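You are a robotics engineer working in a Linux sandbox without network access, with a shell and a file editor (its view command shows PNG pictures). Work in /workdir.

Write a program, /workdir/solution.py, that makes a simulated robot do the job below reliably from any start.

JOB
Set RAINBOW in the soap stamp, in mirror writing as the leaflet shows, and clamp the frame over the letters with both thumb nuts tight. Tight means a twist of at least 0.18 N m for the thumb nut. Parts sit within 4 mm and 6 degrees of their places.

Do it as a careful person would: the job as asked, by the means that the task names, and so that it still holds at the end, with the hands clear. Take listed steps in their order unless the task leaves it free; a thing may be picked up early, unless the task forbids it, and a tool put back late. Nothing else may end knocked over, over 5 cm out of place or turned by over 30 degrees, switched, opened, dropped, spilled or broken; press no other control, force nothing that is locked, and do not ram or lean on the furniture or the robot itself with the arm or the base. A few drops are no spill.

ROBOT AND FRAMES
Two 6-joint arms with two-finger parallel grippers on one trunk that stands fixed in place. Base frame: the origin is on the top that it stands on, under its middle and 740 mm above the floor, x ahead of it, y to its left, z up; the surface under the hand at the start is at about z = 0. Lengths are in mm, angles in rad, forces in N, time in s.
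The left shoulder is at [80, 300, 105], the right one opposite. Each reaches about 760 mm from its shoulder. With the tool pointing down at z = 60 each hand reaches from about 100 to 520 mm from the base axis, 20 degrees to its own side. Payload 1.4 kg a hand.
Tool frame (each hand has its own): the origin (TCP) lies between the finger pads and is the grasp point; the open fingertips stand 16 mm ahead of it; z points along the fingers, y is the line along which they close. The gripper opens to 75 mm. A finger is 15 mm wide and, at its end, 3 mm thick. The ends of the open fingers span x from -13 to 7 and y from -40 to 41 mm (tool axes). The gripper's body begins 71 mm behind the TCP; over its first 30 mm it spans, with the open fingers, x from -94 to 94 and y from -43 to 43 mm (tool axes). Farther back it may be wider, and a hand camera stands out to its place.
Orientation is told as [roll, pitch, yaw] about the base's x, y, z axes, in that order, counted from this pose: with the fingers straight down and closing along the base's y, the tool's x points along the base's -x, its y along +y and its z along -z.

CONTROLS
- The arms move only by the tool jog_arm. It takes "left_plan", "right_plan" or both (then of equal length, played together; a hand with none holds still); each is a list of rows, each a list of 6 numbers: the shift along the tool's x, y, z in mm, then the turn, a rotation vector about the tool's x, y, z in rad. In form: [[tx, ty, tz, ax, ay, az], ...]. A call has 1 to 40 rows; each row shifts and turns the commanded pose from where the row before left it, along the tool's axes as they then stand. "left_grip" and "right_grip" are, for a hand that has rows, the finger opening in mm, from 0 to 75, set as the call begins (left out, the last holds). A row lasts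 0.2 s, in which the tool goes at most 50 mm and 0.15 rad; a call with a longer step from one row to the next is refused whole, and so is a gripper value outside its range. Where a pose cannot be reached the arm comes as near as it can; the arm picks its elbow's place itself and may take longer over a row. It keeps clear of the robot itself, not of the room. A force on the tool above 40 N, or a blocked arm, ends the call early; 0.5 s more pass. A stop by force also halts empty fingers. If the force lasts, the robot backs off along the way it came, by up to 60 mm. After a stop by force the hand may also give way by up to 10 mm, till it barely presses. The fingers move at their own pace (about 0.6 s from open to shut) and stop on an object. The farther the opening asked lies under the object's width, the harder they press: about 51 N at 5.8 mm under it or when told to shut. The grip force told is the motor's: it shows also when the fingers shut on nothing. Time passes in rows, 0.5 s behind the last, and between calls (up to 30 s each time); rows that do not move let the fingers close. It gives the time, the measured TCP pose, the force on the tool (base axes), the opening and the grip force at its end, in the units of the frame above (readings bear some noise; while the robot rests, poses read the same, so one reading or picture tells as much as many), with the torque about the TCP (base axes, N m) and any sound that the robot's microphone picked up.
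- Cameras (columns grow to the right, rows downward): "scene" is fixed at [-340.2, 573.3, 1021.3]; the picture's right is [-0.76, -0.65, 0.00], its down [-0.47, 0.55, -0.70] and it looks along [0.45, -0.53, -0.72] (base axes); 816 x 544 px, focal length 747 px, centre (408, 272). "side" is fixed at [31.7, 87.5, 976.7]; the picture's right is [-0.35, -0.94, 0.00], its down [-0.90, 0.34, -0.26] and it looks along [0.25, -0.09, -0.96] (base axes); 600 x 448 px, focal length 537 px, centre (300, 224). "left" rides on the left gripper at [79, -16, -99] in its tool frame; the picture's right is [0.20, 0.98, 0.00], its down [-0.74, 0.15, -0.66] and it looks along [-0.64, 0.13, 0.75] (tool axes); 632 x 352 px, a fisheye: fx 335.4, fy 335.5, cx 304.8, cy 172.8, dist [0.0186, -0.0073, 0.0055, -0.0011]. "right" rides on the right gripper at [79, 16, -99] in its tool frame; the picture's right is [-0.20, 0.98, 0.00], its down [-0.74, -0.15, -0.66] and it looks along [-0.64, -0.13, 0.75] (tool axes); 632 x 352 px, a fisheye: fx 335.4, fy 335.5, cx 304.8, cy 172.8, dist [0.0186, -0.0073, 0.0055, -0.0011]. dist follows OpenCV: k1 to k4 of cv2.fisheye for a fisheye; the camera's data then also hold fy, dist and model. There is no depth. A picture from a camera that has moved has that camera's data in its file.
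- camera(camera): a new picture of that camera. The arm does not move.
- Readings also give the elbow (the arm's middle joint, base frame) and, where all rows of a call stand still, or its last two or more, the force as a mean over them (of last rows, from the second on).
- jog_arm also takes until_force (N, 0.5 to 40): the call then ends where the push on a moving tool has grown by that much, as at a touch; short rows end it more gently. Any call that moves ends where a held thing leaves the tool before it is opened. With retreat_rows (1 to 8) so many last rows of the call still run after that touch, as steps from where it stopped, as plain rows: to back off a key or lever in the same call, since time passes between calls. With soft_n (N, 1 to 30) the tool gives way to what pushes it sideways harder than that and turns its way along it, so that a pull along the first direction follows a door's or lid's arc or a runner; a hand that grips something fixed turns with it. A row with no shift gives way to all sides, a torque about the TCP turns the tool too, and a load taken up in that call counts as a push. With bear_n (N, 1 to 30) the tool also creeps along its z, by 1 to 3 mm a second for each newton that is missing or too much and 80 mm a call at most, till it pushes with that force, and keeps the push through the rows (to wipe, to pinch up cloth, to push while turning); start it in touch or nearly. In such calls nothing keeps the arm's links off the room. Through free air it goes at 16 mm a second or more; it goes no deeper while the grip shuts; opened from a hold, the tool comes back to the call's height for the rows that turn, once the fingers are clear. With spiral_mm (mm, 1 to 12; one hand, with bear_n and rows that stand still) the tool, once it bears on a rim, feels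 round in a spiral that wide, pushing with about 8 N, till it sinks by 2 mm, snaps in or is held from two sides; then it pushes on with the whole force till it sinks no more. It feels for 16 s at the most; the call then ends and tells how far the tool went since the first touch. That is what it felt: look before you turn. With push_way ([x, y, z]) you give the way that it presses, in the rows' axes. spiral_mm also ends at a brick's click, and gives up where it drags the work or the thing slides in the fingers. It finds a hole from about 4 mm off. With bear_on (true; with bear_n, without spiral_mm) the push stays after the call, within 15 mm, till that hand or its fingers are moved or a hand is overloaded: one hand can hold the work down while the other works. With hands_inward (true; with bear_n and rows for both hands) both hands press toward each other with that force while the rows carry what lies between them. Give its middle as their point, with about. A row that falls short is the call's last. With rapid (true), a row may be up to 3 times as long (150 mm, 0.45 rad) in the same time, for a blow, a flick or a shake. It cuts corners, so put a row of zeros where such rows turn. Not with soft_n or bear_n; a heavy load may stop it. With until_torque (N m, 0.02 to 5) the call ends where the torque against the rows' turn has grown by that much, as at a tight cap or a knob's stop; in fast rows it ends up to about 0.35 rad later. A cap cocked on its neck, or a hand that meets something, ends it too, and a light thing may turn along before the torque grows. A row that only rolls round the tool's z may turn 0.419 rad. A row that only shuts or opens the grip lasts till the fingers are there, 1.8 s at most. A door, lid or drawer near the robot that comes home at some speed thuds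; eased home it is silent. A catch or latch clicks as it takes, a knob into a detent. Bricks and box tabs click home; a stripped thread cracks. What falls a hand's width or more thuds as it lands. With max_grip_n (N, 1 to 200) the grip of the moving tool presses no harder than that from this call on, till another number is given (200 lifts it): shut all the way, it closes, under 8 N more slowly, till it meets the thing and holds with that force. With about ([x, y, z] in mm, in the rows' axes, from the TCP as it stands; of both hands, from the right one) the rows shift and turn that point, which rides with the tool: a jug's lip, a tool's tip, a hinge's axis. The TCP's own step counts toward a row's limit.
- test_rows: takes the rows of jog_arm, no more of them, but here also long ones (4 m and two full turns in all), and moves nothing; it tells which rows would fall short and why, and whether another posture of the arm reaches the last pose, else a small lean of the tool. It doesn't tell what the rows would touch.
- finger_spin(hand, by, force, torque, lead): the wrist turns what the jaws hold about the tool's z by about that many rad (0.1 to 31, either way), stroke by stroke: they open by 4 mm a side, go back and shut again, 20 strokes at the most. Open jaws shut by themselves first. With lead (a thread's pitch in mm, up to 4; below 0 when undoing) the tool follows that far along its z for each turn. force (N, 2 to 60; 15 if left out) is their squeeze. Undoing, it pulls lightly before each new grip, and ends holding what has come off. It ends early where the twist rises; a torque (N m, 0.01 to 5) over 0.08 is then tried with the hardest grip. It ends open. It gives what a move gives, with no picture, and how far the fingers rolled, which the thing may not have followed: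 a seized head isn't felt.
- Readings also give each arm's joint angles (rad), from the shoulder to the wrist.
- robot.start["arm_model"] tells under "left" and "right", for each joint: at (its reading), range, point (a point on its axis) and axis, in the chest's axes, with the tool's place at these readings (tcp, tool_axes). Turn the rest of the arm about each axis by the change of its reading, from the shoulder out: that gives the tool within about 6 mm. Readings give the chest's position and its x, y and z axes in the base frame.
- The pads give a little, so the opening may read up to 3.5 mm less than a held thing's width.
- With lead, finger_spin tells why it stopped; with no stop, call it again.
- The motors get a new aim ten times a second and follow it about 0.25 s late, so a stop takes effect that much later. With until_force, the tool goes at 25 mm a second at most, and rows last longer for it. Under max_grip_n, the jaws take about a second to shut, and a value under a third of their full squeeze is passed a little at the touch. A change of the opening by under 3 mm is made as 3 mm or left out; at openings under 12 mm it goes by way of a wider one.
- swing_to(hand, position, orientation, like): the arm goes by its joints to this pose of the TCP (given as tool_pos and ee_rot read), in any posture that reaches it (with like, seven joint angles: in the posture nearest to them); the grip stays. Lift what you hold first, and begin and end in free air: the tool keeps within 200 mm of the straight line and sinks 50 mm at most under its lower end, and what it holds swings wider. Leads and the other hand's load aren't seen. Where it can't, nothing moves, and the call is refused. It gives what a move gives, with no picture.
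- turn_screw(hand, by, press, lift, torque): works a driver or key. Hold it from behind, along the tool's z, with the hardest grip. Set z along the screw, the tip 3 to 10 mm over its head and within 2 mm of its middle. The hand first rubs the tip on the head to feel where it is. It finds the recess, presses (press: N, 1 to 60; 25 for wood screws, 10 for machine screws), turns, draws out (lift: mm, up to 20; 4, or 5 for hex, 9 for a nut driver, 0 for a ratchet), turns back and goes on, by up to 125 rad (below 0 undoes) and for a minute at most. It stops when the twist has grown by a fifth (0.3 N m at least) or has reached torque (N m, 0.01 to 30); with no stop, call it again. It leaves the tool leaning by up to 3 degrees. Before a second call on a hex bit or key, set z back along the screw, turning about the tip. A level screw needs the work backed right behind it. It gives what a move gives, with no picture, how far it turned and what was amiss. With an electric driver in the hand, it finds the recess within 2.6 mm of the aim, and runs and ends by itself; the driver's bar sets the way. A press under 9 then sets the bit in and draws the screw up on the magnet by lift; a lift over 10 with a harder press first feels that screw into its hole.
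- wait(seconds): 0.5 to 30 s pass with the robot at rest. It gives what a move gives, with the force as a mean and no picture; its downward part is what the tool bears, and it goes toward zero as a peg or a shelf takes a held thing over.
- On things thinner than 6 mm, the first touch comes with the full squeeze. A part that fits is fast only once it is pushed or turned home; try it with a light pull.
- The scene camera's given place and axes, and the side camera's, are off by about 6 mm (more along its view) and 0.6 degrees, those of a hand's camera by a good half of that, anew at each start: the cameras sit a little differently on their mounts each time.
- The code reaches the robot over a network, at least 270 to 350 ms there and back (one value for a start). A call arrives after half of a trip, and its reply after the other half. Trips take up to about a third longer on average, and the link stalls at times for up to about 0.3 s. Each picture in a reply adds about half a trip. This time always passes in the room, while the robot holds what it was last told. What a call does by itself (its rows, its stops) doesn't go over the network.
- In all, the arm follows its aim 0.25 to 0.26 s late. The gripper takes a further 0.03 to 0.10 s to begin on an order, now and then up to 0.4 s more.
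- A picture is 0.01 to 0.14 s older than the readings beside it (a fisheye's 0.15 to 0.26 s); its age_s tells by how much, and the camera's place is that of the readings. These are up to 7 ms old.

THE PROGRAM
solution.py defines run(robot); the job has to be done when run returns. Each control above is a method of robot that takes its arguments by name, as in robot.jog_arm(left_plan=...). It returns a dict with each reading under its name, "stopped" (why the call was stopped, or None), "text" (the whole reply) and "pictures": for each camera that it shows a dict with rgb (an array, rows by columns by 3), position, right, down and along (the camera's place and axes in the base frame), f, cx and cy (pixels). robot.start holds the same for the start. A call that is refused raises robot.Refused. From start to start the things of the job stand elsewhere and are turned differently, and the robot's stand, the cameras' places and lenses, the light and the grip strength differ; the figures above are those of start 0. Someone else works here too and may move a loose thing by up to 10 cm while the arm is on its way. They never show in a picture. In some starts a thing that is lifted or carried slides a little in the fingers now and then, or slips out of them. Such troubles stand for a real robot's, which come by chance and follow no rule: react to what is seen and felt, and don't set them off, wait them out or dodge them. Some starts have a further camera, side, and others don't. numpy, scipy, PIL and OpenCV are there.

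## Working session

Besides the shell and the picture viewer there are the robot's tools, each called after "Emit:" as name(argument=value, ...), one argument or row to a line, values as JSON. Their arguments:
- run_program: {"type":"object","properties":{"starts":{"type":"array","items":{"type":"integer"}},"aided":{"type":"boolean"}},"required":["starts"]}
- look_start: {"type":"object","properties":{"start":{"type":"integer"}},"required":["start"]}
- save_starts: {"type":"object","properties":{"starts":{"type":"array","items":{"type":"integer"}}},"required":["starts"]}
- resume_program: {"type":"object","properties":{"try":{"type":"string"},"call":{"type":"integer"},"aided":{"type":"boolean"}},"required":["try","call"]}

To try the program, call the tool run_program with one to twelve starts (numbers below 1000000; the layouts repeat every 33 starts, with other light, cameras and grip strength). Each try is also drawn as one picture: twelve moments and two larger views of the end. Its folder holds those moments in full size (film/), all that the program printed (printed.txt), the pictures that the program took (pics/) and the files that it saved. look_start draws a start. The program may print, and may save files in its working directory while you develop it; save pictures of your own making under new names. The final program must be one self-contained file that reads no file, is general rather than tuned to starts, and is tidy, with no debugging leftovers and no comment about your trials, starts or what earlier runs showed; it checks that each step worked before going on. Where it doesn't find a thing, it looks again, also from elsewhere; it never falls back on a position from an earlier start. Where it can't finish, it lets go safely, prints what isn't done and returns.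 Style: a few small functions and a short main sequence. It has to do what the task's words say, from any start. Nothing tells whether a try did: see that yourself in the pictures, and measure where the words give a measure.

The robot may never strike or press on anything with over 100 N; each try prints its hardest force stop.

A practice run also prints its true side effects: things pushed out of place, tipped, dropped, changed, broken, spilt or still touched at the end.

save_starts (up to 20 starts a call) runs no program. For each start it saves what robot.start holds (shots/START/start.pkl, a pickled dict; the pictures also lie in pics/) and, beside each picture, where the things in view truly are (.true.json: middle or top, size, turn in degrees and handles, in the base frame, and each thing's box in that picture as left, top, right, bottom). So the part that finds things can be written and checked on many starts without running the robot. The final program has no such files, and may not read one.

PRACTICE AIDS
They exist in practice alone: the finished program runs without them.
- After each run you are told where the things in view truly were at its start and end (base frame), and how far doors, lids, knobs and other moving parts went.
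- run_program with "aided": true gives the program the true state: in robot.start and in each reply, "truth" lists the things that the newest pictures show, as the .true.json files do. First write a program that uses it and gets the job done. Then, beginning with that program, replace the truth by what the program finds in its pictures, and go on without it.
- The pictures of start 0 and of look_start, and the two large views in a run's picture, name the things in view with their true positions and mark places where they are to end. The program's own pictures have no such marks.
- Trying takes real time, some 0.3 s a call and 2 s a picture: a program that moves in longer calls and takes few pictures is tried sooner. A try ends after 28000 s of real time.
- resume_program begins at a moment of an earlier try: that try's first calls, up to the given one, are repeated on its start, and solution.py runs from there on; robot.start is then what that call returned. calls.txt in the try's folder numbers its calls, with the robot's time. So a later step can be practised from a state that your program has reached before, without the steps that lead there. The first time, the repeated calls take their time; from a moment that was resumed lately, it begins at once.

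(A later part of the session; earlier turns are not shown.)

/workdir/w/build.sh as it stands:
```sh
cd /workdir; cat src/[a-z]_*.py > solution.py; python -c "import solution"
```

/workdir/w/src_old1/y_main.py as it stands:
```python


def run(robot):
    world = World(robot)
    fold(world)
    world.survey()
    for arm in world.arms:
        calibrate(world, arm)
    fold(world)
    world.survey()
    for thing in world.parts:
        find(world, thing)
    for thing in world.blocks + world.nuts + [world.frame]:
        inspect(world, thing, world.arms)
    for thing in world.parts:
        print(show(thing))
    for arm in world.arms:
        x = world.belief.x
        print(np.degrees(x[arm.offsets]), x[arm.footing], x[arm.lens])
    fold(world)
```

```bash
cd /workdir; cat src/f_plan.py src/g_grasp.py
```

```text
# ---------------------------------------------------------------- moving clear of things

HOME = np.array([0, -0.1, 1.7, 1.3, 0, 0])
FOLDED = np.array([-0.5, -0.8, 2.6, 0.2, 0, 0])
NEAR, FAR = (-0.4, 1.95, 1.45, 0), (0.1, 1.55, 1.3, 0)
SWEEP = np.array([(0.6, *FAR, 1.5), (0.6, *FAR, 0), (1.0, *FAR, -0.8), (1.2, *FAR, 0.8), (1.5, *NEAR, 1.5), (1.4, *NEAR, 0),
                  (0.8, *NEAR, -0.8), (0, *NEAR, -1.5), (-0.2, *NEAR, 0.8), (-0.8, *NEAR, 0.4), (-0.3, *FAR, 0)])


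def gaps(world, points, skip=()):
    """How far each set of points (the last axis but one) stays from everything that stands on the top.
    Clutter counts as 55 mm high, and broad clutter as a steep slope."""
    cells = ((points[..., :2] - world.spots[0, 0, :2]) / 4).round().astype(int).clip(0, np.subtract(world.room.shape, 1))
    room, height = world.room[cells[..., 0], cells[..., 1]], points[..., 2]
    out = np.maximum(room, np.minimum(height - 55, (height + 2 * room) / 2.3)).min(-1).clip(None, 40)
    low, high = points[..., :2].min((0, 1), initial=1e3), points[..., :2].max((0, 1), initial=-1e3)
    for shape, place in world.own + [(thing.shape, thing.pose()) for thing in world.standing() if thing not in skip]:
        if np.any(abs(place[:2, 3] - (low + high) / 2) > (high - low) / 2 + shape.radius + 40):
            continue
        local = carry(inv(place), points)
        near = (abs(local - shape.middle) < np.ptp(shape.corners, axis=0) / 2 + 40).all(-1)
        gap = np.full(near.shape, 40.0)
        gap[near] = np.min([depth(solid, local[near]) for solid in shape.solids], 0)
        out = np.minimum(out, gap.min(-1))
    return out


def clearance(world, arm, q, opening, load=None, skip=()):
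    """The least room around the hand, and the points `load` that it carries, at each set of joint angles."""
    points = hand_points(2 * round(opening / 2))
    placed = carry(arm.tool(q), points if load is None else np.vstack([points, load]))
    return np.minimum(gaps(world, placed, skip), placed[..., :len(points), 2][..., points[:, 2] < 0].min(-1))


def load_points(arm):
    return carry(arm.held.local(), arm.held.shape.outline[:, 0]) if arm.held else None


def rise(arm, q, height):
    """The joint path straight up until the tool is at least this high."""
    place = arm.tool(q)
    climb = max(height - place[2, 3], 0)
    return arm.raised(place, np.linspace(0, climb, 1 + int(np.ceil(climb / 10))))


def route(world, arm, goal, opening):
    """The clearest of a few joint paths to the goal: up, across (if need be drawn in) and down."""
    options = []
    for drawn_in in (False, True):
        for height in (0, 80, 110, 140):
            up, down = rise(arm, arm.q, height), rise(arm, goal, height)[::-1]
            stops = [up[-1]] + [(up[-1] + down[0]) / 2 * (0.8, 0, 0, 0, 0, 1) + HOME] * drawn_in + [down[0]]
            across = np.vstack([np.linspace(a, b, 2 + int(abs(b - a).sum() / 0.14))[1:] for a, b in zip(stops, stops[1:])])
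            path = np.vstack([up, across, down])
            room = clearance(world, arm, path, opening, load_points(arm))
            low = carry(arm.tool(across), hand_points(0) if not arm.held else load_points(arm))[..., 2].min()
            worth = min(room[len(up):len(up) + len(across)].min(), low - 20, room.min() + 15, 15)
            options.append((worth - 100 * (arm.leeway(path[1:]).min() < -0.02), -len(path), len(options), path[1:]))
            if options[-1][0] >= 15:
                return options[-1][-1]
    return max(options)[-1]


def travel(world, arm, goal, opening=None):
    """Takes an arm to the goal's joint angles; the other arm is folded away first."""
    for other in world.arms:
        if other is not arm and unfolded(other) and abs(goal - folded(arm)).max() > 0:
            travel(world, other, folded(other))
    if arm.adrift:
        arm.follow(rise(arm, arm.q, 95))
        arm.realign()
    path = route(world, arm, goal, max(arm.opening, opening or 0))
    arm.follow(path, grip=opening, rest=3)


def folded(arm):
    return FOLDED * arm.mirror


def unfolded(arm):
    return abs(arm.q - folded(arm)).max() > 0.1


def viewpoints(world, thing, arms):
    """Ways (arm, joint angles) to look at a thing from over it, the most convenient first."""
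    yaw, height = grid(np.arange(0, 360, 20) * DEG, (85, 115)).T
    options = []
    for arm in arms:
        q = arm.raised(pose(thing.middle() * (1, 1, 0), np.outer(yaw, Z)) @ DOWN, height)
        worth = np.minimum(clearance(world, arm, q, 60), 25) - 3 * abs(q[:, 5]) - abs(q - arm.q).max(1) + height / 30
        worth += 20 * (arm.tool(q)[:, 2, 2] ** 2 - 1) - norm(thing.middle() - arm.base[:3, 3]) / 60
        options += [(w, arm, angles) for w, angles, ok in zip(worth, q, arm.leeway(q) > 0) if ok and w > -15]
    return [option[1:] for option in sorted(options, key=lambda option: -option[0])]


def inspect(world, thing, arms, tries=3):
    """Looks at a thing from over where it is thought to be, from other sides if that fails."""
    used = []
    for arm, q in viewpoints(world, thing, arms):
        if len(used) < tries and all(arm is not other or abs(q[5] - roll) > 0.9 for other, roll in used):
            used.append((arm, q[5]))
            travel(world, arm, q, 60)
            if thing in world.look(arm, thing).seen:
                return True
    return False


def sweep(world, arm, until=None):
    """Looks over an arm's half of the top. The many views of the same things also calibrate the arm."""
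    views = []
    for q in SWEEP * arm.mirror + RANDOM.normal(0, 0.1 * bool(until), SWEEP.shape) * (1, 0, 0, 0, 0, 3):
        if until and until.sure:
            break
        travel(world, arm, q, 14 if arm.jaws.sure else 75)
        views.append(world.look(arm))
    world.chart(views)


def find(world, thing):
    """Makes sure where a thing is: looks where it was last, then all over the top."""
    if not thing.sure and thing.anchor is not None:
        inspect(world, thing, world.arms)
    for arm in world.arms * 2:
        if not thing.sure:
            sweep(world, arm, thing)
    if not thing.sure:
        raise Trouble(f"{thing.name} is nowhere to be seen")


def fold(world):
    for arm in world.arms:
        if unfolded(arm):
            travel(world, arm, folded(arm))


# ---------------------------------------------------------------- choosing grasps

SLACK = 14    # how much wider than a thing the fingers open


@functools.cache
def grasps(shape):
    """The ways to hold a shape: the tool's poses in its frame, the widths between the fingers, and their costs."""
    if shape is NUT:
        height, ways = 8, grid(np.arange(0, 360, 20), (-20, -10, 0, 10, 20), [0], [0])
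    elif shape is FRAME:
        height, ways = 8, grid((0, 180), (-30, -15, 0, 15, 30), [0], [0])
    else:
        height, ways = 21, grid((0, 90, 180, 270), np.arange(-180, 180, 15), (-5.5, -3.5, -1.5, 1, 3.5), (0, 3.5))
    yaw, pitch, aside, back = ways.T
    tools = pose(Z * height, np.outer(yaw * DEG, Z)) @ turn(Y, pitch * DEG) @ DOWN @ pose(np.c_[aside, 0 * back, -10 - back])
    widths = np.ptp(tools[:, :3, 1] @ shape.parts[0].T, axis=1).round()
    tips = [carry(tool, fingers(width).edges[:, 0]) for tool, width in zip(tools, widths)]
    free = np.min([depth(solid, np.array(tips)) for solid in shape.solids], (0, 2)) > -1
    free &= abs(aside) < np.ptp(tools[:, :3, 0] @ shape.parts[0].T, axis=1) / 2 - 1.2
    return tools[free], widths[free], (abs(aside + 0.5) / 8 + back / 5)[free]


def efforts(world, thing, places, base=0.0, slacks=(SLACK,)):
    """How awkward it is to hold a thing, by [place, arm, grasp], on top of `base`; inf where it can't be done.
    The room around the hand is checked, for the best of them, with the fingers open by each of the slacks."""
    tools, widths, _ = grasps(thing.shape)
    total = np.where(-places[:, 2, :3] @ tools[:, :3, 2].T > 0.62, 0, np.inf)[:, None] + np.zeros((2, 1)) + base
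    for a, arm in enumerate(world.arms):
        p, g = np.nonzero(total[:, a] < np.inf)
        held = places[p] @ tools[g]
        q = arm.solve(held)
        lowest = (held[:, 2] @ np.c_[HAND_HULL, np.ones(len(HAND_HULL))].T).min(1)
        cost = 3 * np.hypot(*held[:, 2, :2].T) + 8 * (0.2 - arm.leeway(q)).clip(0) + abs(q[:, 5]) / 10
        total[p, a, g] += np.where((arm.leeway(q) > 0) & (lowest > 0.5), cost, np.inf)
        if slacks:
            best = np.argsort(total[p, a, g])[:500]
            room = np.full(len(p), -1.0)
            for width in np.unique(widths[g[best]]):
                some = best[(widths[g[best]] == width) & (total[p[best], a, g[best]] < np.inf)]
                room[some] = np.min([gaps(world, carry(held[some], hand_points(max(width + slack, 0))), [thing])
                                     for slack in slacks], 0)
            total[p, a, g] += np.where(room > 0.8, 5 / room.clip(0.8), np.inf)
    return total


def free_places(world, thing):
    """Poses in which to set a thing down on the open top, where it then comes to rest, and what they cost."""
    spots = grid(np.arange(110, 380, 15), np.arange(-255, 260, 15), [0])
    cone = np.vstack([disc(r, z, z)[::2] for r, z in ((0, 5), (20, 5), (40, 5), (75, 45), (110, 80))])
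    worth = gaps(world, spots[:, None] + cone, [thing]).clip(None, 15) - abs(spots[:, 1]) / 30 + RANDOM.normal(0, 1, len(spots))
    chosen = []
    for _ in range(5):
        chosen.append(spots[worth.argmax()])
        worth[norm(spots - chosen[-1], axis=1) < 70] = -99
    shape, upright = thing.shape, thing.pose()[2, 2] > 0.8
    tilts = pose(turn=np.array([(0, 0, 0)] if upright else [(0, 0, 0), (0, 15, 0), (0, -15, 0), (25, 0, 0), (-25, 0, 0)]) * DEG)
    rests = np.repeat(shape.rests[:1] if upright else shape.rests, len(tilts), 0)
    tilted = rests @ np.tile(tilts, (len(rests) // len(tilts), 1, 1))
    tilted[:, 2, 3] -= carry(tilted, shape.corners)[..., 2].min(1)
    over = pose(np.array(chosen)[:, None], np.outer(np.arange(0, 360, 30) * DEG, Z)).reshape(-1, 1, 4, 4)
    places, rests = (over @ tilted).reshape(-1, 4, 4), (over @ rests).reshape(-1, 4, 4)
    room = gaps(world, carry(rests, shape.outline[:, 0]), [thing])
    return places, rests, np.where(room > 10, 30 / room.clip(10), np.inf) + norm(places - rests, axis=(1, 2)).clip(0, 2)


def parking(world, arm):
    """Where an arm can set down what it holds."""
    places, _, cost = free_places(world, arm.held)
    base = np.full((len(places), 2, len(grasps(arm.held.shape)[0])), np.inf)
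    base[:, world.arms.index(arm), arm.held.grasp] = cost
    return places[efforts(world, arm.held, places, base).min((1, 2)).argmin()]


def plan(world, thing, goals, steepest):
    """The arm and grasp with which to take a thing, and the pose to bring it to: one of the goals (then with True)
    or else a place from which it can be taken better. At a goal the tool leans by no more than `steepest`."""
    tools, widths, costs = grasps(thing.shape)
    start = efforts(world, thing, thing.pose()[None], costs + thing.grudge)
    finish = efforts(world, thing, goals, np.where(-tools[:, 2, 2] > np.cos(steepest), 0, np.inf), (-6, SLACK))
    direct = start + 2 * finish
    least = (costs + 2 * finish.min(0)).min()
    if direct.min() < least + 4.5:
        total, places = direct, goals
    else:
        places, rests, cost = free_places(world, thing)
        then = efforts(world, thing, rests, costs + 2 * finish.min(0), ()).min((1, 2))
        then = np.minimum(then, least + 20 - 8 * rests[:, 2, 2])
        total = efforts(world, thing, places, start + (cost + then + 1)[:, None, None])
        if direct.min() <= total.min():
            total, places = direct, goals
    if total.min() == np.inf:
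        raise Trouble(f"no way to take {thing.name}")
    p, a, g = np.unravel_index(total.argmin(), total.shape)
    note("plan", thing.name, world.arms[a].side, g, "direct" if places is goals else places[p][:3, 3].round(), cost=total.min().round(1),
         direct=direct.min().round(1), least=least.round(1), tool=tools[g][:3].T[2:].round(1).tolist())
    return world.arms[a], g, places[p], places is goals
```

```bash
cd /workdir; cat src/h_skill.py src/y_main.py
```

```text
# ---------------------------------------------------------------- picking and placing

def rested(shape, place):
    """The resting pose on the top that is nearest to a pose."""
    ups = shape.rests[:, 2, :3] @ place[:3, :3].T
    up = ups[ups[:, 2].argmax()]
    place = nudge(place, np.r_[0, 0, 0, unit(np.cross(up, Z)) * np.arccos(min(up[2], 1))], shape)
    return pose(-Z * carry(place, shape.corners)[:, 2].min()) @ place


def holding(arm):
    return arm.held and abs(arm.opening + 1 - grasps(arm.held.shape)[1][arm.held.grasp]) < 4.5


def pick(world, thing, arm, grasp):
    """Looks at a thing from close by, grips it and lifts it. For a flat thing the fingertips go down to the top."""
    tools, widths, _ = grasps(thing.shape)
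    before = thing.pose()
    travel(world, arm, arm.raised(before @ tools[grasp] @ pose(-55 * Z), 0), widths[grasp] + SLACK)
    if thing not in world.look(arm, thing).seen or not alike(before, thing.pose(), 7, 0.25):
        raise Trouble(f"{thing.name} is not where it was")
    hold = thing.pose() @ tools[grasp]
    flat = thing.shape in (FRAME, NUT)
    arm.glide(hold @ pose(-12 * Z), pose(3 * Z) @ hold)
    arm.settle(pose(1.5 * Z) @ hold)
    if flat:
        arm.glide(pose(-4.5 * Z) @ hold, step=2)
    note("grip", thing.name, untwist(inv(hold) @ arm.tool()), arm.reply[arm.side + "_contact_force"])
    arm.grip(0, 40)
    tips = flat * carry(arm.tool(), fingers(widths[grasp]).corners)[:, 2].min()
    miss = untwist(inv(hold) @ pose(-tips * Z) @ arm.tool())[:3] * (1, 0, 1)
    thing.put(pose(-miss) @ inv(tools[grasp]), IN_HAND * (0.8, 0.5, 0.5 if flat else 2, 0.5, 0.5, 0.5), arm)
    arm.held, thing.grasp = thing, grasp
    if not holding(arm):
        raise Trouble(f"the fingers missed {thing.name}")
    arm.follow(rise(arm, arm.q, arm.tool()[2, 3] + 45))


def check_hold(world, arm, *others):
    """Measures how the held thing sits in the fingers, along with other things. Returns all that was seen."""
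    for _ in range(3):
        if not holding(arm):
            break
        seen = world.look(arm, arm.held, *others).seen
        if arm.held in seen:
            note("hold", arm.held.name, arm.opening, untwist(arm.held.local() @ grasps(arm.held.shape)[0][arm.held.grasp]))
            return seen
        world.belief.loosen(arm.held.part, 4 * IN_HAND)
    raise Trouble(f"{arm.held.name} is not in the fingers as it should be")


def tool_for(arm, place):
    """The tool's pose that brings the held thing to a pose."""
    return place @ inv(arm.held.local())


def release(arm):
    """Opens the fingers and lifts the hand off."""
    thing, arm.held = arm.held, None
    thing.put(thing.pose(), thing.sigma)
    thing.sure, thing.worth = False, 0
    arm.grip(grasps(thing.shape)[1][thing.grasp] + SLACK)
    arm.follow(rise(arm, arm.q, arm.tool()[2, 3] + 50))


def set_down(world, arm, place):
    """Stands the held thing on the top."""
    thing = arm.held
    travel(world, arm, arm.raised(tool_for(arm, place), 35))
    check_hold(world, arm)
    arm.glide(tool_for(arm, pose(-2.5 * Z) @ place))
    release(arm)
    thing.put(rested(thing.shape, thing.pose()), STANDING)
    thing.sure = True
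    world.look(arm, thing)


def let_go(world):
    """Frees the hands: what they still hold is set down on the open top."""
    for arm in world.arms:
        if holding(arm):
            try:
                set_down(world, arm, parking(world, arm))
            except Trouble as trouble:
                print(trouble)
        if arm.held:
            release(arm)


# ---------------------------------------------------------------- fitting the parts


def guide(world, arm, slot, edge):
    """A function for the tool's poses that hold a thing off its slot: along the stamp, across it, up, and tilted
    about the line `edge` mm to one side of its middle. That side goes down; it is the one the arm manages better."""
    def at(along, across, up, tilt, side=None):
        side = side or lower
        change = pose(slot[:3, 3] + (along, side * (across + edge), up), -side * tilt * DEG * X)
        return tool_for(arm, world.stamp.pose() @ change @ pose(-slot[:3, 3] - side * edge * Y) @ slot)

    lower = max((1, -1), key=lambda side: arm.leeway(arm.solve(at(0, 0, 20, 15, side))))
    return at


def height_over(world, thing, slot):
    return (inv(world.stamp.pose() @ slot) @ thing.pose())[2, 3]


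def set_letter(world, arm, slot):
    """Puts the held block in the pocket like a book on a shelf: one end of its foot first, that end against
    the wall, upright, and then along the row up to its neighbour."""
    at = guide(world, arm, slot, 0)
    for _ in range(3):
        travel(world, arm, arm.raised(at(-10, -3.5, 42, 12), 0))
        seen = check_hold(world, arm, world.stamp)
        arm.glide(at(-8, -3.5, 15, 12))
        if world.stamp not in seen | check_hold(world, arm, world.stamp):
            world.stamp.sure, world.stamp.worth = False, 0
            raise Trouble("the stamp is not where it was")
        arm.settle(at(-5, -3.5, 12, 12))
        arm.glide(at(-1.5, -3.5, 10, 12), at(-1.5, -3.5, 2, 12), at(3, -3.5, 2, 12), at(-2, -3.5, 2, 12), step=1.5)
        note("down", untwist(inv(world.stamp.pose() @ slot) @ arm.held.pose()), arm.reply[arm.side + "_contact_force"])
        arm.glide(at(-1.5, 6, 1, 12), at(-1.5, 4, -4, 0), at(-1.5, 0, -4, 0), at(4, 0, -3, 0), step=1.5)
        note("pressed", untwist(inv(world.stamp.pose() @ slot) @ arm.held.pose()), arm.reply[arm.side + "_contact_force"])
        if height_over(world, arm.held, slot) < 1.2:
            return release(arm)
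    raise Trouble(f"{arm.held.name} does not go into the pocket")


def set_frame(world, arm, slot):
    """Hooks one rail of the held frame behind the letters, swings it level over them and works it down the studs."""
    at = guide(world, arm, slot, 10.85)
    for _ in range(3):
        travel(world, arm, arm.raised(at(1.3, 3.5, 50, 18), 0))
        check_hold(world, arm, world.stamp)
        arm.glide(at(1.3, 3.5, 29, 18))
        check_hold(world, arm, world.stamp)
        arm.settle(at(1.3, 3.5, 28, 18))
        arm.glide(at(1.3, 3.5, 19.5, 18), at(1.3, -1.5, 19.5, 18), at(1.3, -1.5, 19.5, 0), at(0, 0, 18, 0), step=1.2)
        note("hooked", untwist(inv(world.stamp.pose() @ slot) @ arm.held.pose()))
        check_hold(world, arm, world.stamp)
        arm.glide(at(0, 0, 11, 0), step=1.2)
        note("studs", untwist(inv(world.stamp.pose() @ slot) @ arm.held.pose()))
        arm.glide(*[at(r * np.cos(a), r * np.sin(a), 11, 0) for r, a in zip(np.linspace(2.5, 0, 20), np.arange(20))], step=2)
        note("shaken", untwist(inv(world.stamp.pose() @ slot) @ arm.held.pose()))
        arm.glide(at(0, 0, -5, 0), step=2)
        note("pressed", untwist(inv(world.stamp.pose() @ slot) @ arm.held.pose()), arm.reply[arm.side + "_contact_force"])
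        if height_over(world, arm.held, slot) < 3:
            return release(arm)
    raise Trouble("the frame does not go over the letters and studs")


def set_nut(world, arm, slot):
    """Rests the held nut on its stud, a little off its hole, and circles inward until it drops on."""
    def at(up, radius=0, angle=0):
        return tool_for(arm, world.stamp.pose() @ slot @ pose(up * Z)) @ pose((radius * np.sin(angle), radius * np.cos(angle), 0))

    for radius in (5.5, -6.5, 7.5):
        travel(world, arm, arm.raised(at(34), 0))
        check_hold(world, arm, world.stamp, world.frame)
        arm.glide(at(11))
        check_hold(world, arm, world.stamp, world.frame)
        arm.settle(at(7, radius))
        arm.glide(at(-3, radius), step=1.2)
        top = height_over(world, arm.held, slot)
        note("on stud", top)
        arm.glide(*[at(top - 4.5, radius * (1 - i / 40), i * 0.6) for i in range(41)], at(top - 7), step=2)
        note("dropped", height_over(world, arm.held, slot))
        if height_over(world, arm.held, slot) < top - 2:
            return release(arm)
    raise Trouble(f"{arm.held.name} does not go onto its stud")


def in_place(world, thing, slot):
    """Looks whether a thing lies flat in its slot; if not, it counts as loose again."""
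    spread, tolerance = SEATS[thing.shape.colour if thing.shape in (FRAME, NUT) else "letter"]
    thing.put(slot, spread, world.stamp)
    thing.sure = True
    arm = max(world.arms, key=unfolded)
    seen = thing in world.look(arm, thing, world.stamp).seen or inspect(world, thing, world.arms)
    note("after", thing.name, seen, untwist(inv(slot) @ thing.local()))
    if seen and np.all(abs(untwist(inv(slot) @ thing.local())) < tolerance):
        return True
    thing.put(thing.pose(), LOOSE * (0.1, 0.1, 2, 2, 2, 0.4))
    thing.sure = seen
    return False


def mount(world, thing, slots, fit, steepest=35 * DEG):
    """Brings a thing to one of its poses in the stamp and checks it there; whatever goes wrong, it begins anew."""
    for attempt in range(8):
        try:
            find(world, world.stamp)
            find(world, thing)
            if alike(thing.pose(), rested(thing.shape, thing.pose()), 4, 0.13):
                thing.put(rested(thing.shape, thing.pose()), STANDING)
            arm, grasp, place, direct = plan(world, thing, world.stamp.pose() @ slots, steepest)
            slot = inv(world.stamp.pose()) @ place
            pick(world, thing, arm, grasp)
            if not direct:
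                set_down(world, arm, place)
                continue
            fit(world, arm, slot)
            if in_place(world, thing, slot):
                return
        except Trouble as trouble:
            print(trouble)
            note("trouble", trouble)
            thing.grudge = RANDOM.uniform(0, attempt / 2, (2, len(grasps(thing.shape)[0])))
            let_go(world)
    raise Trouble(f"{thing.name} could not be put in its place")


# ---------------------------------------------------------------- tightening the nuts

TIGHT = 0.45    # N m as read, of which up to 0.25 may be the arm's own friction
NUT_SEAT, ADVANCE = 31, 0.18    # the frame's top, and how far a nut sinks for each rad that the wrist rolls


def stroke(world, arm, nut):
    """The joint path of the longest clockwise turn that a hand's fingers can make round a nut on its stud."""
    stud = pose((np.sign(nut.local()[0, 3]) * STUD, 0, NUT_SEAT + 20), np.outer(np.arange(0, 360, 7) * DEG, Z))
    q = arm.solve(world.stamp.pose() @ stud @ DOWN)
    q = q[q[:, 5].argsort()]
    runs = ndimage.label((arm.leeway(q) > 0.02) & (clearance(world, arm, q, 40, skip=[nut, world.frame]) > 1))[0]
    return q[(runs > 0) & (runs == np.bincount(runs, runs > 0).argmax())]


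def turn_nut(world, nut, careful):
    """One stroke on a nut; a careful one goes step by step and ends where the nut withstands the twist.
    Tells whether it did so from the start."""
    arm = max(world.arms, key=lambda arm: len(stroke(world, arm, nut)) + 8 * unfolded(arm))
    travel(world, arm, arm.raised(arm.tool(stroke(world, arm, nut)[0]), 40), 40)
    x, _, height = nut.local()[:3, 3]
    nut.put(pose((np.sign(x) * STUD, 0, height)), (0.3, 0.3, 1, 0.01, 0.01, 0), world.stamp)
    seen = world.look(arm, nut, world.frame, world.stamp).seen
    path, felt, step = stroke(world, arm, nut), 0, 0
    note("stroke", nut.name, arm.side, len(path), nut.local()[:3, 3], truth(world, arm, 'nut', 'frame'))
    try:
        arm.glide(arm.tool(path[0]), step=6)
        arm.grip(0)
        for step, piece in enumerate(np.array_split(path[1:], len(path) // 2 if careful else 1)):
            if abs(arm.opening - 24.3) > 2:
                raise Trouble(f"the fingers lost {nut.name}")
            arm.follow(piece, rest=3)
            felt = arm.reply[arm.side + "_ft_torque"][2]
            note("  felt", felt, arm.opening, arm.reply[arm.side + "_contact_force"])
            if felt > TIGHT:
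                break
    except Trouble as trouble:
        print(trouble)
        note("trouble", trouble)
    nut.anchor[2, 3] = max(nut.local()[2, 3] - ADVANCE * (arm.q[5] - path[0, 5]), NUT_SEAT)
    arm.grip(40)
    return felt > TIGHT and step < 5


def tighten(world):
    """Runs both nuts down, the last of the way by turns so that the frame stays level, until neither gives."""
    for nut in world.nuts * 1:
        for _ in range(20):
            if nut.anchor[2, 3] > NUT_SEAT + 1.5:
                turn_nut(world, nut, careful=False)
    firm = 0
    for nut in world.nuts * 14:
        firm = firm + 1 if turn_nut(world, nut, careful=True) else 0
        if firm == 3:
            return
    raise Trouble("the thumb nuts do not get tight")


def letter_slots(block):
    """A block's poses in the stamp: seen from above, the word runs from right to left."""
    widths = [width for _, width in LETTERS.values()]
    i = list(LETTERS).index(block.name)
    slot = pose((POCKET / 2 - sum(widths[:i]) - widths[i] / 2, 0, FLOOR))
    return np.array([slot] if block.name in STROKES else [slot, slot @ HALF_TURN])


def set_word(world):
    """Sets the letters one after the other, then looks along the row once more."""
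    for block in world.blocks * 2:
        if block.holder is not world.stamp or not in_place(world, block, block.anchor):
            mount(world, block, letter_slots(block), set_letter)


def clamp(world):
    mount(world, world.frame, pose(23 * Z, [0 * Z, np.pi * Z]), set_frame)
    for nut, x in zip(world.nuts, (STUD, -STUD)):
        mount(world, nut, pose((x, 0, 37), np.outer(np.arange(0, 360, 20) * DEG, Z)), set_nut, 3 * DEG)
    tighten(world)


def run(robot):
    world = World(robot)
    try:
        for arm in world.arms:
            sweep(world, arm)
        set_word(world)
        clamp(world)
        print("RAINBOW is set and clamped.")
    except Trouble as trouble:
        print("Not done:", trouble)
        let_go(world)
    fold(world)
```

```bash
cd /workdir; cat src/z_debug.py; cat w/ed.py w/t9.py w/resume.py w/show.sh w/t7.py w/probe.py; ls w; df -h /workdir | tail -1; ls runs | tail -20
```

```text
# ---------------------------------------------------------------- debug
import os, pickle, time
DBG = dict(n=0, calls=0, marks=[], out='.', txt=[])
import builtins
def dprint(*a):
    with open('dbg.txt', 'a') as f: builtins.print(*a, file=f)
np.set_printoptions(linewidth=200, suppress=True, precision=2)
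def _dots(im, px, c, s, r=14):
    for p in px:
        if np.abs(p).max() < 3000: cv2.circle(im, (int(((p[0]+.5)*s-.5)*16), int(((p[1]+.5)*s-.5)*16)), r, c, -1, cv2.LINE_AA, 4)
def _img(view, s):
    im = view.rgb[..., ::-1]; im = 255 * (im / 255) ** .7
    return cv2.resize(im.astype(np.uint8), None, fx=s, fy=s, interpolation=cv2.INTER_CUBIC)
def _save(im, tag):
    os.makedirs(DBG['out'] + '/dbg', exist_ok=True); cv2.imwrite(f"{DBG['out']}/dbg/{DBG['n']:03d}_{tag}.jpg", im); DBG['n'] += 1
def show(t):
    M = t.pose(); return f"{t.name}:{t.middle().round(1)} yaw {np.degrees(np.arctan2(M[1,0],M[0,0])):.1f} tilt {np.degrees(np.arccos(M[2,2].clip(-1,1))):.1f}"
def note(kind, *a, **k):
    if kind == 'track':
        view, thing, place, points, least = a; ok = not (k['fit'] < .3 or k['support'] < least or k['surprise'] > 30)
        DBG['marks'].append((view, view.project(carry(place, points)), ok))
        DBG['txt'].append(f"{thing.name}{'' if ok else '!!'} {k['fit']:.2f}m{merit(view, thing.shape, place[None])[0]:.2f}/{k['share']:.2f}/{k['support']:.2f}/{k['surprise']:.0f}")
    elif kind == 'letter':
        DBG['txt'].append(f"[{k['upright']:+.2f}]"); DBG.setdefault('letters', []).append((a[1].name, a[0].sample(a[0].project(carry(a[2] @ (HALF_TURN if k['upright'] < 0 else np.eye(4)), grid(np.arange(-10, 10.1, .25), np.arange(12, -12.1, -.25), [TALL])))).reshape(81, 97, 3).swapaxes(0, 1), k['upright']))
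    elif kind == 'look':
        view, world, arm, wanted, seen = a; im = _img(view, 2)
        for v, px, ok in DBG['marks']:
            if v is view: _dots(im, px, (0, 255, 0) if ok else (0, 0, 255), 2)
        dprint(f"#{DBG['n']} c{DBG.get('calls')} look {arm.side[0]} {arm.tool()[:3,3].round()} {[t.name for t in wanted]}:", ' '.join(DBG['txt']).replace('0.', '.').replace('1.00', '1'))
        DBG.setdefault('views', []).append((DBG['calls'], arm.side, arm.aim.copy(), arm.opening))
        _save(im, arm.side); DBG['marks'] = []; DBG['txt'] = []
    elif kind == 'lead':
        if a[2] > .38: DBG['txt'].append(f"?{a[0].name}{a[1][:2,3].round().astype(int).tolist()}{'' if a[1][2,2]>.9 else 'L'}{a[2]:.2f}".replace(', ', ','))
    elif kind == 'chart':
        w = a[0]; im = np.stack([128 + w.room * 3, 128 + w.votes * 60, 255 * (w.room > 0)], -1).clip(0, 255).astype(np.uint8)
        im = cv2.resize(im, None, fx=3, fy=3, interpolation=0)
        for t in w.standing(): _dots(im, (carry(t.pose(), t.shape.outline[:, 0])[:, 1::-1] - w.spots[0, 0, 1::-1]) / 4, (0, 0, 0), 3, 14)
        _save(im[::-1, ::-1], 'chart')
    else: dprint(kind, *a, *(f'{n}={v}' for n, v in k.items()))
np.set_printoptions(legacy='1.25')
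class Tap:
    def __init__(s, robot): s.r = robot; s.start = robot.start; s.Refused = robot.Refused; s.log = [('start', {}, s.slim(robot.start))]; DBG['calls'] = 0
    def slim(s, r):
        r = dict(r)
        if r.get('pictures'): r['pictures'] = {c: dict(p, rgb=cv2.imencode('.png', p['rgb'])[1]) for c, p in r['pictures'].items()}
        return r
    def __getattr__(s, name):
        def call(**k):
            try: r = getattr(s.r, name)(**k)
            except s.Refused as e: print('REFUSED', name, e); s.log.append((name, k, str(e))); raise
            s.log.append((name, k, s.slim(r))); DBG['calls'] += 1
            if r.get('stopped') or 'short' in r['text'] or name == 'finger_spin' or 'sound' in r['text'] or 'heard' in r['text'].lower(): dprint(f"   c{DBG['calls']} {name}:", r.get('stopped'), '|', ' '.join(l for l in r['text'].split('\n') if not l.startswith(('left', 'right', 'chest', 'time')))[:400])
            return r
        return call
_run = run
def run(robot):
    tap = Tap(robot); t = time.process_time()
    if 'resume' in DBG: tap.now = tap.start; tap.start = DBG['resume'][3]; DBG['calls'] = DBG['resume'][1]; tap.log = [('start', {}, tap.start)] * (DBG['calls'] + 1)
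    try: _run(tap)
    finally:
        pickle.dump(tap.log, open('log.pkl', 'wb')); pickle.dump(DBG.get('letters'), open('letters.pkl', 'wb')); pickle.dump(DBG.get('views'), open('views.pkl', 'wb')); pickle.dump(DBG.get('plays'), open('plays.pkl', 'wb')); pickle.dump((DBG.get('states'), DBG.get('mounts')), open('states.pkl', 'wb')); print('cpu', round(time.process_time() - t))
def get_state(w):
    nm = lambda h: None if h is None else getattr(h, 'side', None) or h.name
    th = lambda t: {k: (nm(v) if k == 'holder' else v) for k, v in vars(t).items() if k not in ('shape', 'belief', 'sigma')}
    return pickle.loads(pickle.dumps(dict(x=w.belief.x, cov=w.belief.cov.astype(float), things=[th(t) for t in w.things], jaws=[th(a.jaws) for a in w.arms],
        arms=[{k: (nm(v) if k == 'held' else v) for k, v in vars(a).items() if k not in ('robot', 'belief', 'jaws', 'reply')} for a in w.arms])))
def set_state(w, s):
    s = pickle.loads(pickle.dumps(s)); by = {None: None, **{t.name: t for t in w.things}, **{a.side: a for a in w.arms}}
    w.belief.x, w.belief.cov = s['x'], s['cov']
    for t, d in zip(w.things + [a.jaws for a in w.arms], s['things'] + s['jaws']): vars(t).update(d); t.holder = by[d['holder']]
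    for a, d in zip(w.arms, s['arms']): vars(a).update(d); a.held = by[d['held']]
    if 'votes' in s: w.votes, w.room = s['votes'].astype(float), s['room'].astype(float)
_look, _mount = World.look, mount
def look(w, arm, *wanted):
    DBG.setdefault('states', []).append((DBG['n'], DBG['calls'], arm.side, [t.name for t in wanted], get_state(w)))
    return _look(w, arm, *wanted)
World.look = look
def mount(w, thing, *a, **k):
    if 'resume' in DBG:
        if thing.name != DBG['resume'][0]: return
        set_state(w, DBG.pop('resume')[2])
    dprint('==== mount', thing.name, 'at call', DBG['calls'])
    DBG.setdefault('mounts', {})[thing.name] = DBG['calls'], dict(get_state(w), votes=w.votes.astype('f2'), room=w.room.astype('f2'))
    return _mount(w, thing, *a, **k)
_sweep = sweep
def sweep(*a):
    if 'resume' not in DBG: _sweep(*a)
def truth(world, arm, *names):
    r = world.robot.log[-1][2]
    return ' | '.join(f"{t['name'][:5]} {t['centre']} yaw {t['yaw']} t{t['tilt']}" for t in r.get('truth', []) if any(n in t['name'] for n in names) and norm(t['centre'] - arm.tool()[:3, 3]) < 130)
_play = Arm.play
def play(a, aims, **k):
    q0, aim0 = a.q, a.aim
    try: _play(a, aims, **k)
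    finally: DBG.setdefault('plays', []).append((DBG['calls'], a.side, q0, aim0, np.array(aims), a.q, a.reply[a.side + '_contact_force'], k, a.reply['time_s']))
Arm.play = play
def sub(p,*pairs):
    p='/workdir/src/'+p;s=open(p).read()
    for a,b in zip(pairs[::2],pairs[1::2]):
        assert s.count(a)==1,(p,a,s.count(a));s=s.replace(a,b)
    open(p,'w').write(s)
# errors of held things against truth, in the stamp's frame, from redone looks
from relook import *
np.set_printoptions(precision=1,suppress=True,sign=' ',floatmode='fixed')
NAME=dict(R='red l',A='orange',I='yellow l',N='green l',B='teal',O='blue',W='purple',frame='clamp');NAME['nut 1']=NAME['nut 2']='thumb'
def true_of(tr,t):
    c=[x for x in tr if x['name'].startswith(NAME.get(t.name,'soap stamp'))]
    return min(c,key=lambda x:S.norm(np.array(x['centre'])-t.middle())) if c else None
R,w,states,_=setup(sys.argv[1]);os.makedirs('/tmp/rl',exist_ok=True);os.chdir('/tmp/rl');S.dprint=lambda *a:None;S._save=lambda *a:None
for n,st in states.items():
    if not st[3]: continue
    arm,wanted=restore(R,w,st)
    if not arm.held: continue
    v=S._look(w,arm,*wanted);tr=R.log[R.i][2].get('truth');t=arm.held
    a,b=true_of(tr,t),true_of(tr,w.stamp)
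    if not a or not b: continue
    e=t.middle()-a['centre'];es=w.stamp.middle()-b['centre'];ray=S.unit(t.middle()-v.place(w.belief.x)[:3,3])
    print(n,t.name,arm.side[0],'seen' if t in v.seen else 'NOT ','S' if w.stamp in v.seen else '-','err',e,'stamp',es,'rel',e-es,'ray %.1f'%((e-es)@ray),'hold',S.untwist(t.local()@S.grasps(t.shape)[0][t.grasp])[:3])
# python resume.py RUN NAME : builds solution.py so that it goes on at that mount of that run
import sys,glob,pickle,zlib,base64,os
d=sorted(glob.glob(f'/workdir/runs/{sys.argv[1]}*'))[0];name=sys.argv[2]
call,state=pickle.load(open(d+'/states.pkl','rb'))[1][name]
start=pickle.load(open(d+'/log.pkl','rb'))[0][2]
start=dict(start,pictures={c:{k:v for k,v in p.items() if k!='rgb'} for c,p in start['pictures'].items()})
blob=base64.b85encode(zlib.compress(pickle.dumps((name,call,state,start)))).decode()
os.system('sh /workdir/w/build.sh')
open('/workdir/solution.py','a').write(f'\nimport zlib, base64\nDBG["resume"] = pickle.loads(zlib.decompress(base64.b85decode({blob!r})))\n')
print(os.path.basename(d),'call',call,len(blob))
# show.sh run [from]: the notes of a run without the sweep, looks cut short
f=$(ls -d /workdir/runs/$1*|head -1)/dbg.txt; sed -n "/mount ${2:-R}/,\$p" $f | awk -v w=${3:-150} '/^#/{print substr($0,1,w);next}{print substr($0,1,400)}'
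from off import *
import core
core.note=lambda k,*a,**kw: print('  ',*a,kw) if k=='plan' else None
class R:
    def __init__(s,S): s.start=S
for st in map(int,sys.argv[1:]):
    w=World(R(start(st)));O=true_poses(st);print(st,O['stamp'][:2,3])
    for t in w.things: t.put(O[t.name],t.sigma);t.sure=True
    for b in w.blocks:
        t0=time.time();print(b.name,b.middle().round(),end='');arm,g,place,d=plan(w,b,w.stamp.pose()@letter_slots(b),.6)
        if not d: b.put(place,b.sigma);plan(w,b,w.stamp.pose()@letter_slots(b),.6)
        b.put(letter_slots(b)[0],b.sigma,w.stamp)
    print(time.time()-t0)
# python probe.py RUN LOOK script.py : solution.py = state before that look + probe(world) of the script
import sys,glob,pickle,zlib,base64,os
d=sorted(glob.glob(f'/workdir/runs/{sys.argv[1]}*'))[0]
n,call,side,wanted,state=[s for s in pickle.load(open(d+'/states.pkl','rb'))[0] if s[0]==int(sys.argv[2])][0]
start=pickle.load(open(d+'/log.pkl','rb'))[0][2]
start=dict(start,pictures={c:{k:v for k,v in p.items() if k!='rgb'} for c,p in start['pictures'].items()})
blob=base64.b85encode(zlib.compress(pickle.dumps(('',call,state,start)))).decode()
os.system('sh /workdir/w/build.sh')
open('/workdir/solution.py','a').write(f'\nimport zlib, base64\nDBG["resume"] = pickle.loads(zlib.decompress(base64.b85decode({blob!r})))\n'+open(sys.argv[3]).read()+'''
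def _run(tap):
    w = World(tap); set_state(w, DBG.pop('resume')[2]); probe(w)
''')
print(os.path.basename(d),'call',call)
V.pkl
V2.pkl
V3.pkl
a.png
acq.pkl
acq.py
arm0.py
b.png
build.sh
cal1.py
cal2.py
cal3.py
cal4.py
calls.py
core.py
crop.py
e1.py
ed.py
edge.pkl
fake.py
fing.py
fit1.py
fit2.py
kin.py
lib.py
lib0.py
m1.png
m2.png
maps.py
meas.pkl
mont.py
off.py
p1.py
p2.py
p_reach.py
p_t.py
p_tq.py
plays.py
probe.py
rect.py
relook.py
resume.py
show.sh
src_old1
t.py
t1.py
t10.py
t11.py
t12.py
t13.py
t14.py
t15.py
t2.py
t3.py
t4.py
t5.py
t6.py
t7.py
t9.py
tailcalls.py
truth.py
vis0.py
/dev/vda        252G  5.4G   76G   7% /
017_start10
018_start0
019_start0
020_start0
021_start0
022_start0
023_start0
024_start0
025_start0
026_start0
027_start0
028_start0
029_start0
030_start1
030_start11
030_start2
030_start28
030_start7
030_start9
031_start0
```

View /workdir/start0/pics/000_scene.png

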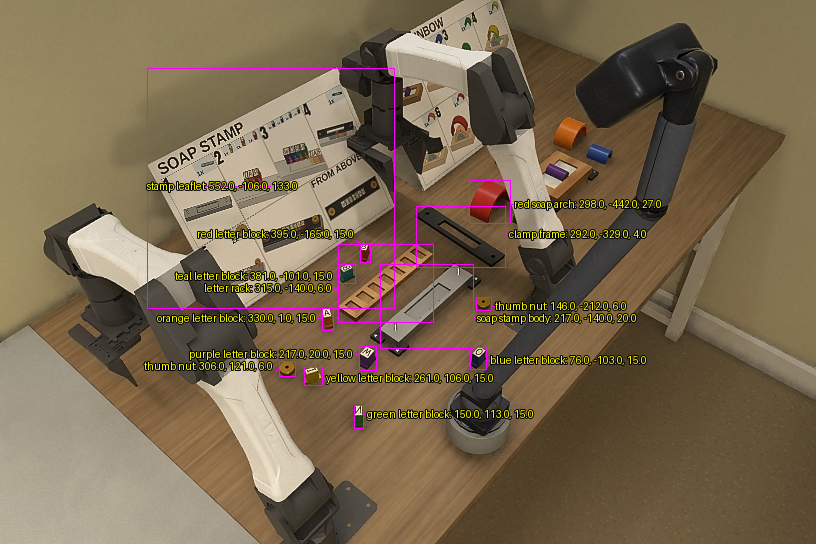

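```bash
cd /workdir; export OMP_NUM_THREADS=1; sh w/build.sh; cat w/relook.py w/fake.py; cd w; time python t9.py 030_start2; cd ..; sh w/show.sh 030_start2 I 0 | grep -v '^$' | head -40
```

```text
# relook.py run n1 n2 ...  : redo single looks with the current code from the recorded state
import sys,pickle,os,glob
sys.path.insert(0,'/workdir')
from fake import *
import solution as S
def setup(run):
    d=glob.glob(f'/workdir/runs/{int(run):03d}_*')[0] if run.isdigit() else '/workdir/runs/'+run
    R=Replay(d);states,mounts=pickle.load(open(d+'/states.pkl','rb'))
    return R,S.World(R),{s[0]:s for s in states},mounts
def restore(R,w,st):
    n,call,side,wanted,state=st
    S.set_state(w,state);R.i=call;S.DBG['n']=n;S.DBG['calls']=call
    return [a for a in w.arms if a.side==side][0],[t for t in w.things if t.name in wanted]
if __name__=='__main__':
    R,w,states,_=setup(sys.argv[1]);os.makedirs('/tmp/rl',exist_ok=True);os.chdir('/tmp/rl');os.system('rm -rf dbg dbg.txt')
    S.dprint=lambda *a:print(' '.join(map(str,a))[:260])
    for n in sys.argv[2:]:
        arm,wanted=restore(R,w,states[int(n)])
        v=S._look(w,arm,*wanted)
        for t in wanted:
            if t.holder is arm: print('   hold',S.untwist(t.local()@S.grasps(t.shape)[0][t.grasp]))
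            elif t.holder: print('   in stamp',S.untwist(t.local()))
            else: print('  ',S.show(t))
# replay: python fake.py runs/NNN_startS   (feeds recorded replies to the current code)
import sys,pickle,os,cv2,numpy as np
sys.path.insert(0,'/workdir')
class Refused(Exception): pass
def fat(r):
    r=dict(r)
    if r.get('pictures'): r['pictures']={c:dict(p,rgb=cv2.imdecode(p['rgb'],1)) if 'rgb' in p else p for c,p in r['pictures'].items()}
    return r
class Replay:
    Refused=Refused
    def __init__(s,d): s.log=pickle.load(open(d+'/log.pkl','rb'));s.start=fat(s.log[0][2]);s.i=0
    def __getattr__(s,name):
        def call(**k):
            s.i+=1
            if s.i>=len(s.log) or s.log[s.i][0]!=name: print('replay ends at',s.i,name);raise SystemExit
            if isinstance(s.log[s.i][2],str): raise Refused(s.log[s.i][2])
            return fat(s.log[s.i][2])
        return call
if __name__=='__main__':
    import solution
    d=os.path.abspath(sys.argv[1]);os.makedirs('/tmp/rp',exist_ok=True);os.chdir('/tmp/rp');os.system('rm -rf dbg dbg.txt')
    solution.run(Replay(d))
25 R r seen S err [-2.2  0.2  1.0] stamp [-2.6 -0.1  0.1] rel [ 0.4  0.3  1.0] ray -0.5 hold [-0.1  0.1  0.3]
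26 R r seen S err [-2.4  0.1  0.7] stamp [-2.7  0.1  0.1] rel [ 0.3  0.0  0.6] ray -0.4 hold [ 0.0  0.1  0.1]
29 A r seen S err [-1.6  0.1  0.1] stamp [-1.6 -0.6  0.2] rel [-0.0  0.8 -0.0] ray 0.4 hold [ 2.7  0.2  2.3]
30 A r seen S err [-1.3  0.3 -0.1] stamp [-1.4 -0.8  0.2] rel [ 0.1  1.2 -0.2] ray 0.8 hold [ 2.8  0.2  2.1]
33 I r seen S err [-1.9 -0.6  1.2] stamp [-1.5 -0.6  0.1] rel [-0.4 -0.0  1.1] ray -0.8 hold [-2.4  0.1 -1.7]
34 I r seen S err [-2.1 -0.2  2.1] stamp [-1.7 -0.6  0.1] rel [-0.4  0.4  2.0] ray -0.9 hold [-5.2  0.1 -1.5]
35 I r seen S err [-1.9 -0.4  2.6] stamp [-1.7 -0.3  0.1] rel [-0.2 -0.1  2.4] ray -1.5 hold [-5.2 -0.0 -1.3]
36 I r seen S err [-2.3  0.5  2.0] stamp [-1.8 -0.4  0.1] rel [-0.5  0.9  1.8] ray -0.4 hold [-5.4  0.1 -1.2]
37 I r seen S err [-1.9 -0.2  2.2] stamp [-1.7 -0.2  0.1] rel [-0.3  0.0  2.1] ray -1.3 hold [-5.3 -0.0 -1.1]
38 I r seen S err [-1.7  0.4  2.0] stamp [-1.7 -0.3  0.2] rel [ 0.0  0.7  1.8] ray -0.5 hold [-5.6 -0.0 -0.8]
39 I r seen - err [-0.3 -0.7 -0.2] stamp [-1.6 -0.3  0.2] rel [ 1.3 -0.3 -0.3] ray 0.6 hold [-5.7 -0.1 -0.6]
42 I r seen S err [-1.8 -0.1  2.3] stamp [-1.5 -0.4  0.2] rel [-0.3  0.4  2.1] ray -1.1 hold [-4.9  0.1 -0.8]
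43 I r seen S err [-1.8  0.2  2.4] stamp [-1.6 -0.3  0.2] rel [-0.3  0.5  2.2] ray -1.0 hold [-5.7  0.2 -0.5]
44 I r seen S err [-1.7  0.3  1.8] stamp [-1.6 -0.4  0.2] rel [-0.1  0.7  1.6] ray -0.5 hold [-5.6  0.1 -0.6]
45 I r seen S err [-2.0  0.5  1.9] stamp [-1.7 -0.4  0.2] rel [-0.3  0.8  1.7] ray -0.4 hold [-5.9 -0.1 -0.3]
46 I r seen S err [-1.0  0.8  1.9] stamp [-1.5 -0.6  0.2] rel [ 0.5  1.3  1.7] ray 0.2 hold [-5.7 -0.1 -0.4]
47 I r seen S err [-1.8  0.7  1.4] stamp [-1.5 -0.6  0.2] rel [-0.2  1.2  1.2] ray 0.2 hold [-5.7  0.0 -0.5]
48 I r seen - err [-0.1 -0.6  0.1] stamp [-1.5 -0.6  0.2] rel [ 1.4 -0.1 -0.1] ray 0.7 hold [-5.6  0.1 -0.5]
51 I r seen S err [-1.0  0.3  1.0] stamp [-1.4 -0.4  0.3] rel [ 0.4  0.7  0.8] ray 0.1 hold [-0.6  0.1  0.5]
52 I r seen S err [-1.9  0.3  1.3] stamp [-1.5 -0.6  0.3] rel [-0.3  1.0  1.0] ray -0.1 hold [-0.5  0.2  0.2]
55 N r seen S err [-1.5 -0.0  0.5] stamp [-1.5 -0.4  0.2] rel [-0.0  0.3  0.2] ray -0.0 hold [-0.9  0.1 -1.6]
56 N r seen S err [-1.7 -0.1  0.5] stamp [-1.3 -0.5  0.3] rel [-0.4  0.4  0.2] ray -0.1 hold [-0.9  0.3 -1.5]
59 B r seen S err [-1.0  0.5 -0.0] stamp [-1.3 -0.5  0.2] rel [ 0.3  1.0 -0.2] ray 0.8 hold [ 0.3  0.1  0.8]
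60 B r seen S err [-1.6  0.7  0.2] stamp [-1.2 -0.5  0.2] rel [-0.4  1.2 -0.0] ray 0.5 hold [ 0.1  0.1  1.1]
63 O l seen S err [-1.0  0.1 -0.5] stamp [-1.4 -0.2  0.2] rel [ 0.4  0.3 -0.8] ray 0.8 hold [ 0.1 -0.0 -0.1]
66 O r seen S err [-0.8 -0.2  0.8] stamp [-1.4 -0.2  0.2] rel [ 0.6 -0.0  0.6] ray -0.4 hold [-2.9  0.1  1.4]
67 O r seen S err [-1.5 -0.0 -0.1] stamp [-1.4 -0.3  0.2] rel [-0.2  0.3 -0.3] ray 0.4 hold [-3.0  0.2  1.6]
70 W r seen S err [-1.2  1.0 -0.9] stamp [-1.6 -0.1  0.3] rel [ 0.4  1.1 -1.1] ray 1.6 hold [ 4.5 -0.0  0.1]
71 W r seen S err [-1.1  1.1 -0.9] stamp [-1.6 -0.3  0.3] rel [ 0.6  1.4 -1.1] ray 1.8 hold [ 4.6 -0.0 -0.1]
86 frame r seen - err [-2.1 -0.6  1.5] stamp [-1.5 -0.1  0.3] rel [-0.7 -0.5  1.1] ray -1.3 hold [ 1.2  0.2 -1.4]
87 frame r seen - err [-1.5 -0.4  0.3] stamp [-1.5 -0.1  0.3] rel [ 0.0 -0.3 -0.0] ray -0.2 hold [ 1.0 -0.1  0.1]
88 frame r seen - err [-1.3 -0.2 -0.2] stamp [-1.5 -0.1  0.3] rel [ 0.2 -0.1 -0.5] ray 0.4 hold [ 1.2 -0.4  0.1]
91 nut 1 r seen - err [-1.1 -0.2  1.4] stamp [-1.8 -0.1  0.3] rel [ 0.7 -0.2  1.1] ray -0.8 hold [ 0.3  0.0 -1.5]
92 nut 1 r seen - err [-2.4  0.3  1.8] stamp [-1.8  0.5  0.3] rel [-0.6 -0.1  1.4] ray -1.4 hold [ 0.1  0.0 -1.3]
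==== mount I at call 98
plan I right 542 direct cost=7.7 direct=7.7 least=4.1 tool=[[-0.3, 0.0, -1.0], [-2.7, 0.0, 32.1]]
grip I [ 1.91 -0.77  2.01 -0.    0.01 -0.  ] [-1.4, -0.6, -2.0]
hold I 19.0 [-4.49  0.01 -1.97 -0.    0.06  0.01]
hold I 19.0 [-5.19  0.09 -1.48 -0.    0.07  0.  ]
down [-1.7   2.49  5.83  0.21  0.   -0.  ] [-0.3, -6.1, 3.8]
pressed [-2.47  3.25  7.79  0.02  0.03  0.  ] [0.5, 3.9, 5.5]
hold I 19.0 [-5.25 -0.05 -1.33 -0.    0.08  0.01]
hold I 19.0 [-5.42  0.09 -1.18  0.    0.07  0.  ]
down [-1.04  0.85  5.08  0.21  0.    0.  ] [-0.1, -4.5, 2.5]
pressed [-2.14  0.22  1.67  0.01  0.03  0.01] [0.6, 5.0, 3.7]
hold I 19.0 [-5.37 -0.03 -1.11 -0.    0.08  0.01]
hold I 19.0 [-5.61 -0.07 -0.87  0.    0.08  0.01]
down [-1.2   3.18  4.87  0.22 -0.   -0.  ] [-1.6, -4.9, 4.2]
pressed [-1.69 -0.56  2.12 -0.    0.02  0.01] [1.5, 4.9, 2.5]
trouble I does not go into the pocket
hold I 19.0 [-5.67 -0.12 -0.56 -0.01  0.08  0.01]
plan I right 542 direct cost=7.6 direct=7.6 least=4.0 tool=[[-0.3, 0.0, -1.0], [-2.7, 0.0, 32.1]]
grip I [ 3.04  0.34  0.12 -0.    0.01 -0.  ] [-4.0, -7.4, -2.0]
hold I 19.2 [-5.03  0.06 -0.79 -0.    0.05  0.01]
hold I 19.2 [-5.71  0.19 -0.55 -0.    0.07 -0.  ]
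down [-1.35  2.5   5.41  0.21  0.    0.01] [-1.1, -5.3, 4.0]
pressed [-2.95 -0.07  1.53 -0.    0.02  0.01] [-0.7, 4.3, 1.4]
hold I 19.2 [-5.55  0.05 -0.65 -0.    0.07  0.  ]
hold I 19.2 [-5.9  -0.14 -0.32 -0.01  0.07  0.01]
down [-1.77  4.19  4.86  0.22  0.01  0.  ] [-2.3, -6.9, 2.6]
pressed [-3.89  2.87  5.91  0.01  0.03  0.01] [0.1, 3.9, 5.9]
hold I 19.2 [-5.76 -0.09 -0.38 -0.    0.08  0.01]
hold I 19.2 [-5.75  0.01 -0.43 -0.    0.07 -0.  ]
down [-1.76  1.49  4.62  0.21  0.    0.  ] [-1.1, -4.9, 2.8]
pressed [-3.48 -0.16  2.21 -0.    0.03  0.01] [-0.7, 5.9, 3.7]
trouble I does not go into the pocket
hold I 19.2 [-5.62  0.07 -0.45 -0.01  0.08 -0.  ]
plan I right 542 direct cost=8.0 direct=8.0 least=4.1 tool=[[-0.3, 0.0, -1.0], [-2.7, 0.0, 32.1]]
grip I [ 1.37  0.22 -2.1  -0.    0.01 -0.  ] [4.0, 5.8, 1.1]
hold I 18.8 [-0.62  0.09  0.49  0.01 -0.04  0.01]
hold I 18.8 [-0.54  0.18  0.23  0.01 -0.04  0.01]
down [-4.01  3.64  3.59  0.22  0.01  0.01] [0.5, -4.2, 0.2]
pressed [-1.95 -0.52 -0.73 -0.01  0.02  0.01] [0.6, 4.9, 1.0]
after I True [ 1.97 -0.17  0.04 -0.   -0.09 -0.  ]
real	0m32.221s
user	0m31.830s
sys	0m0.348s
```

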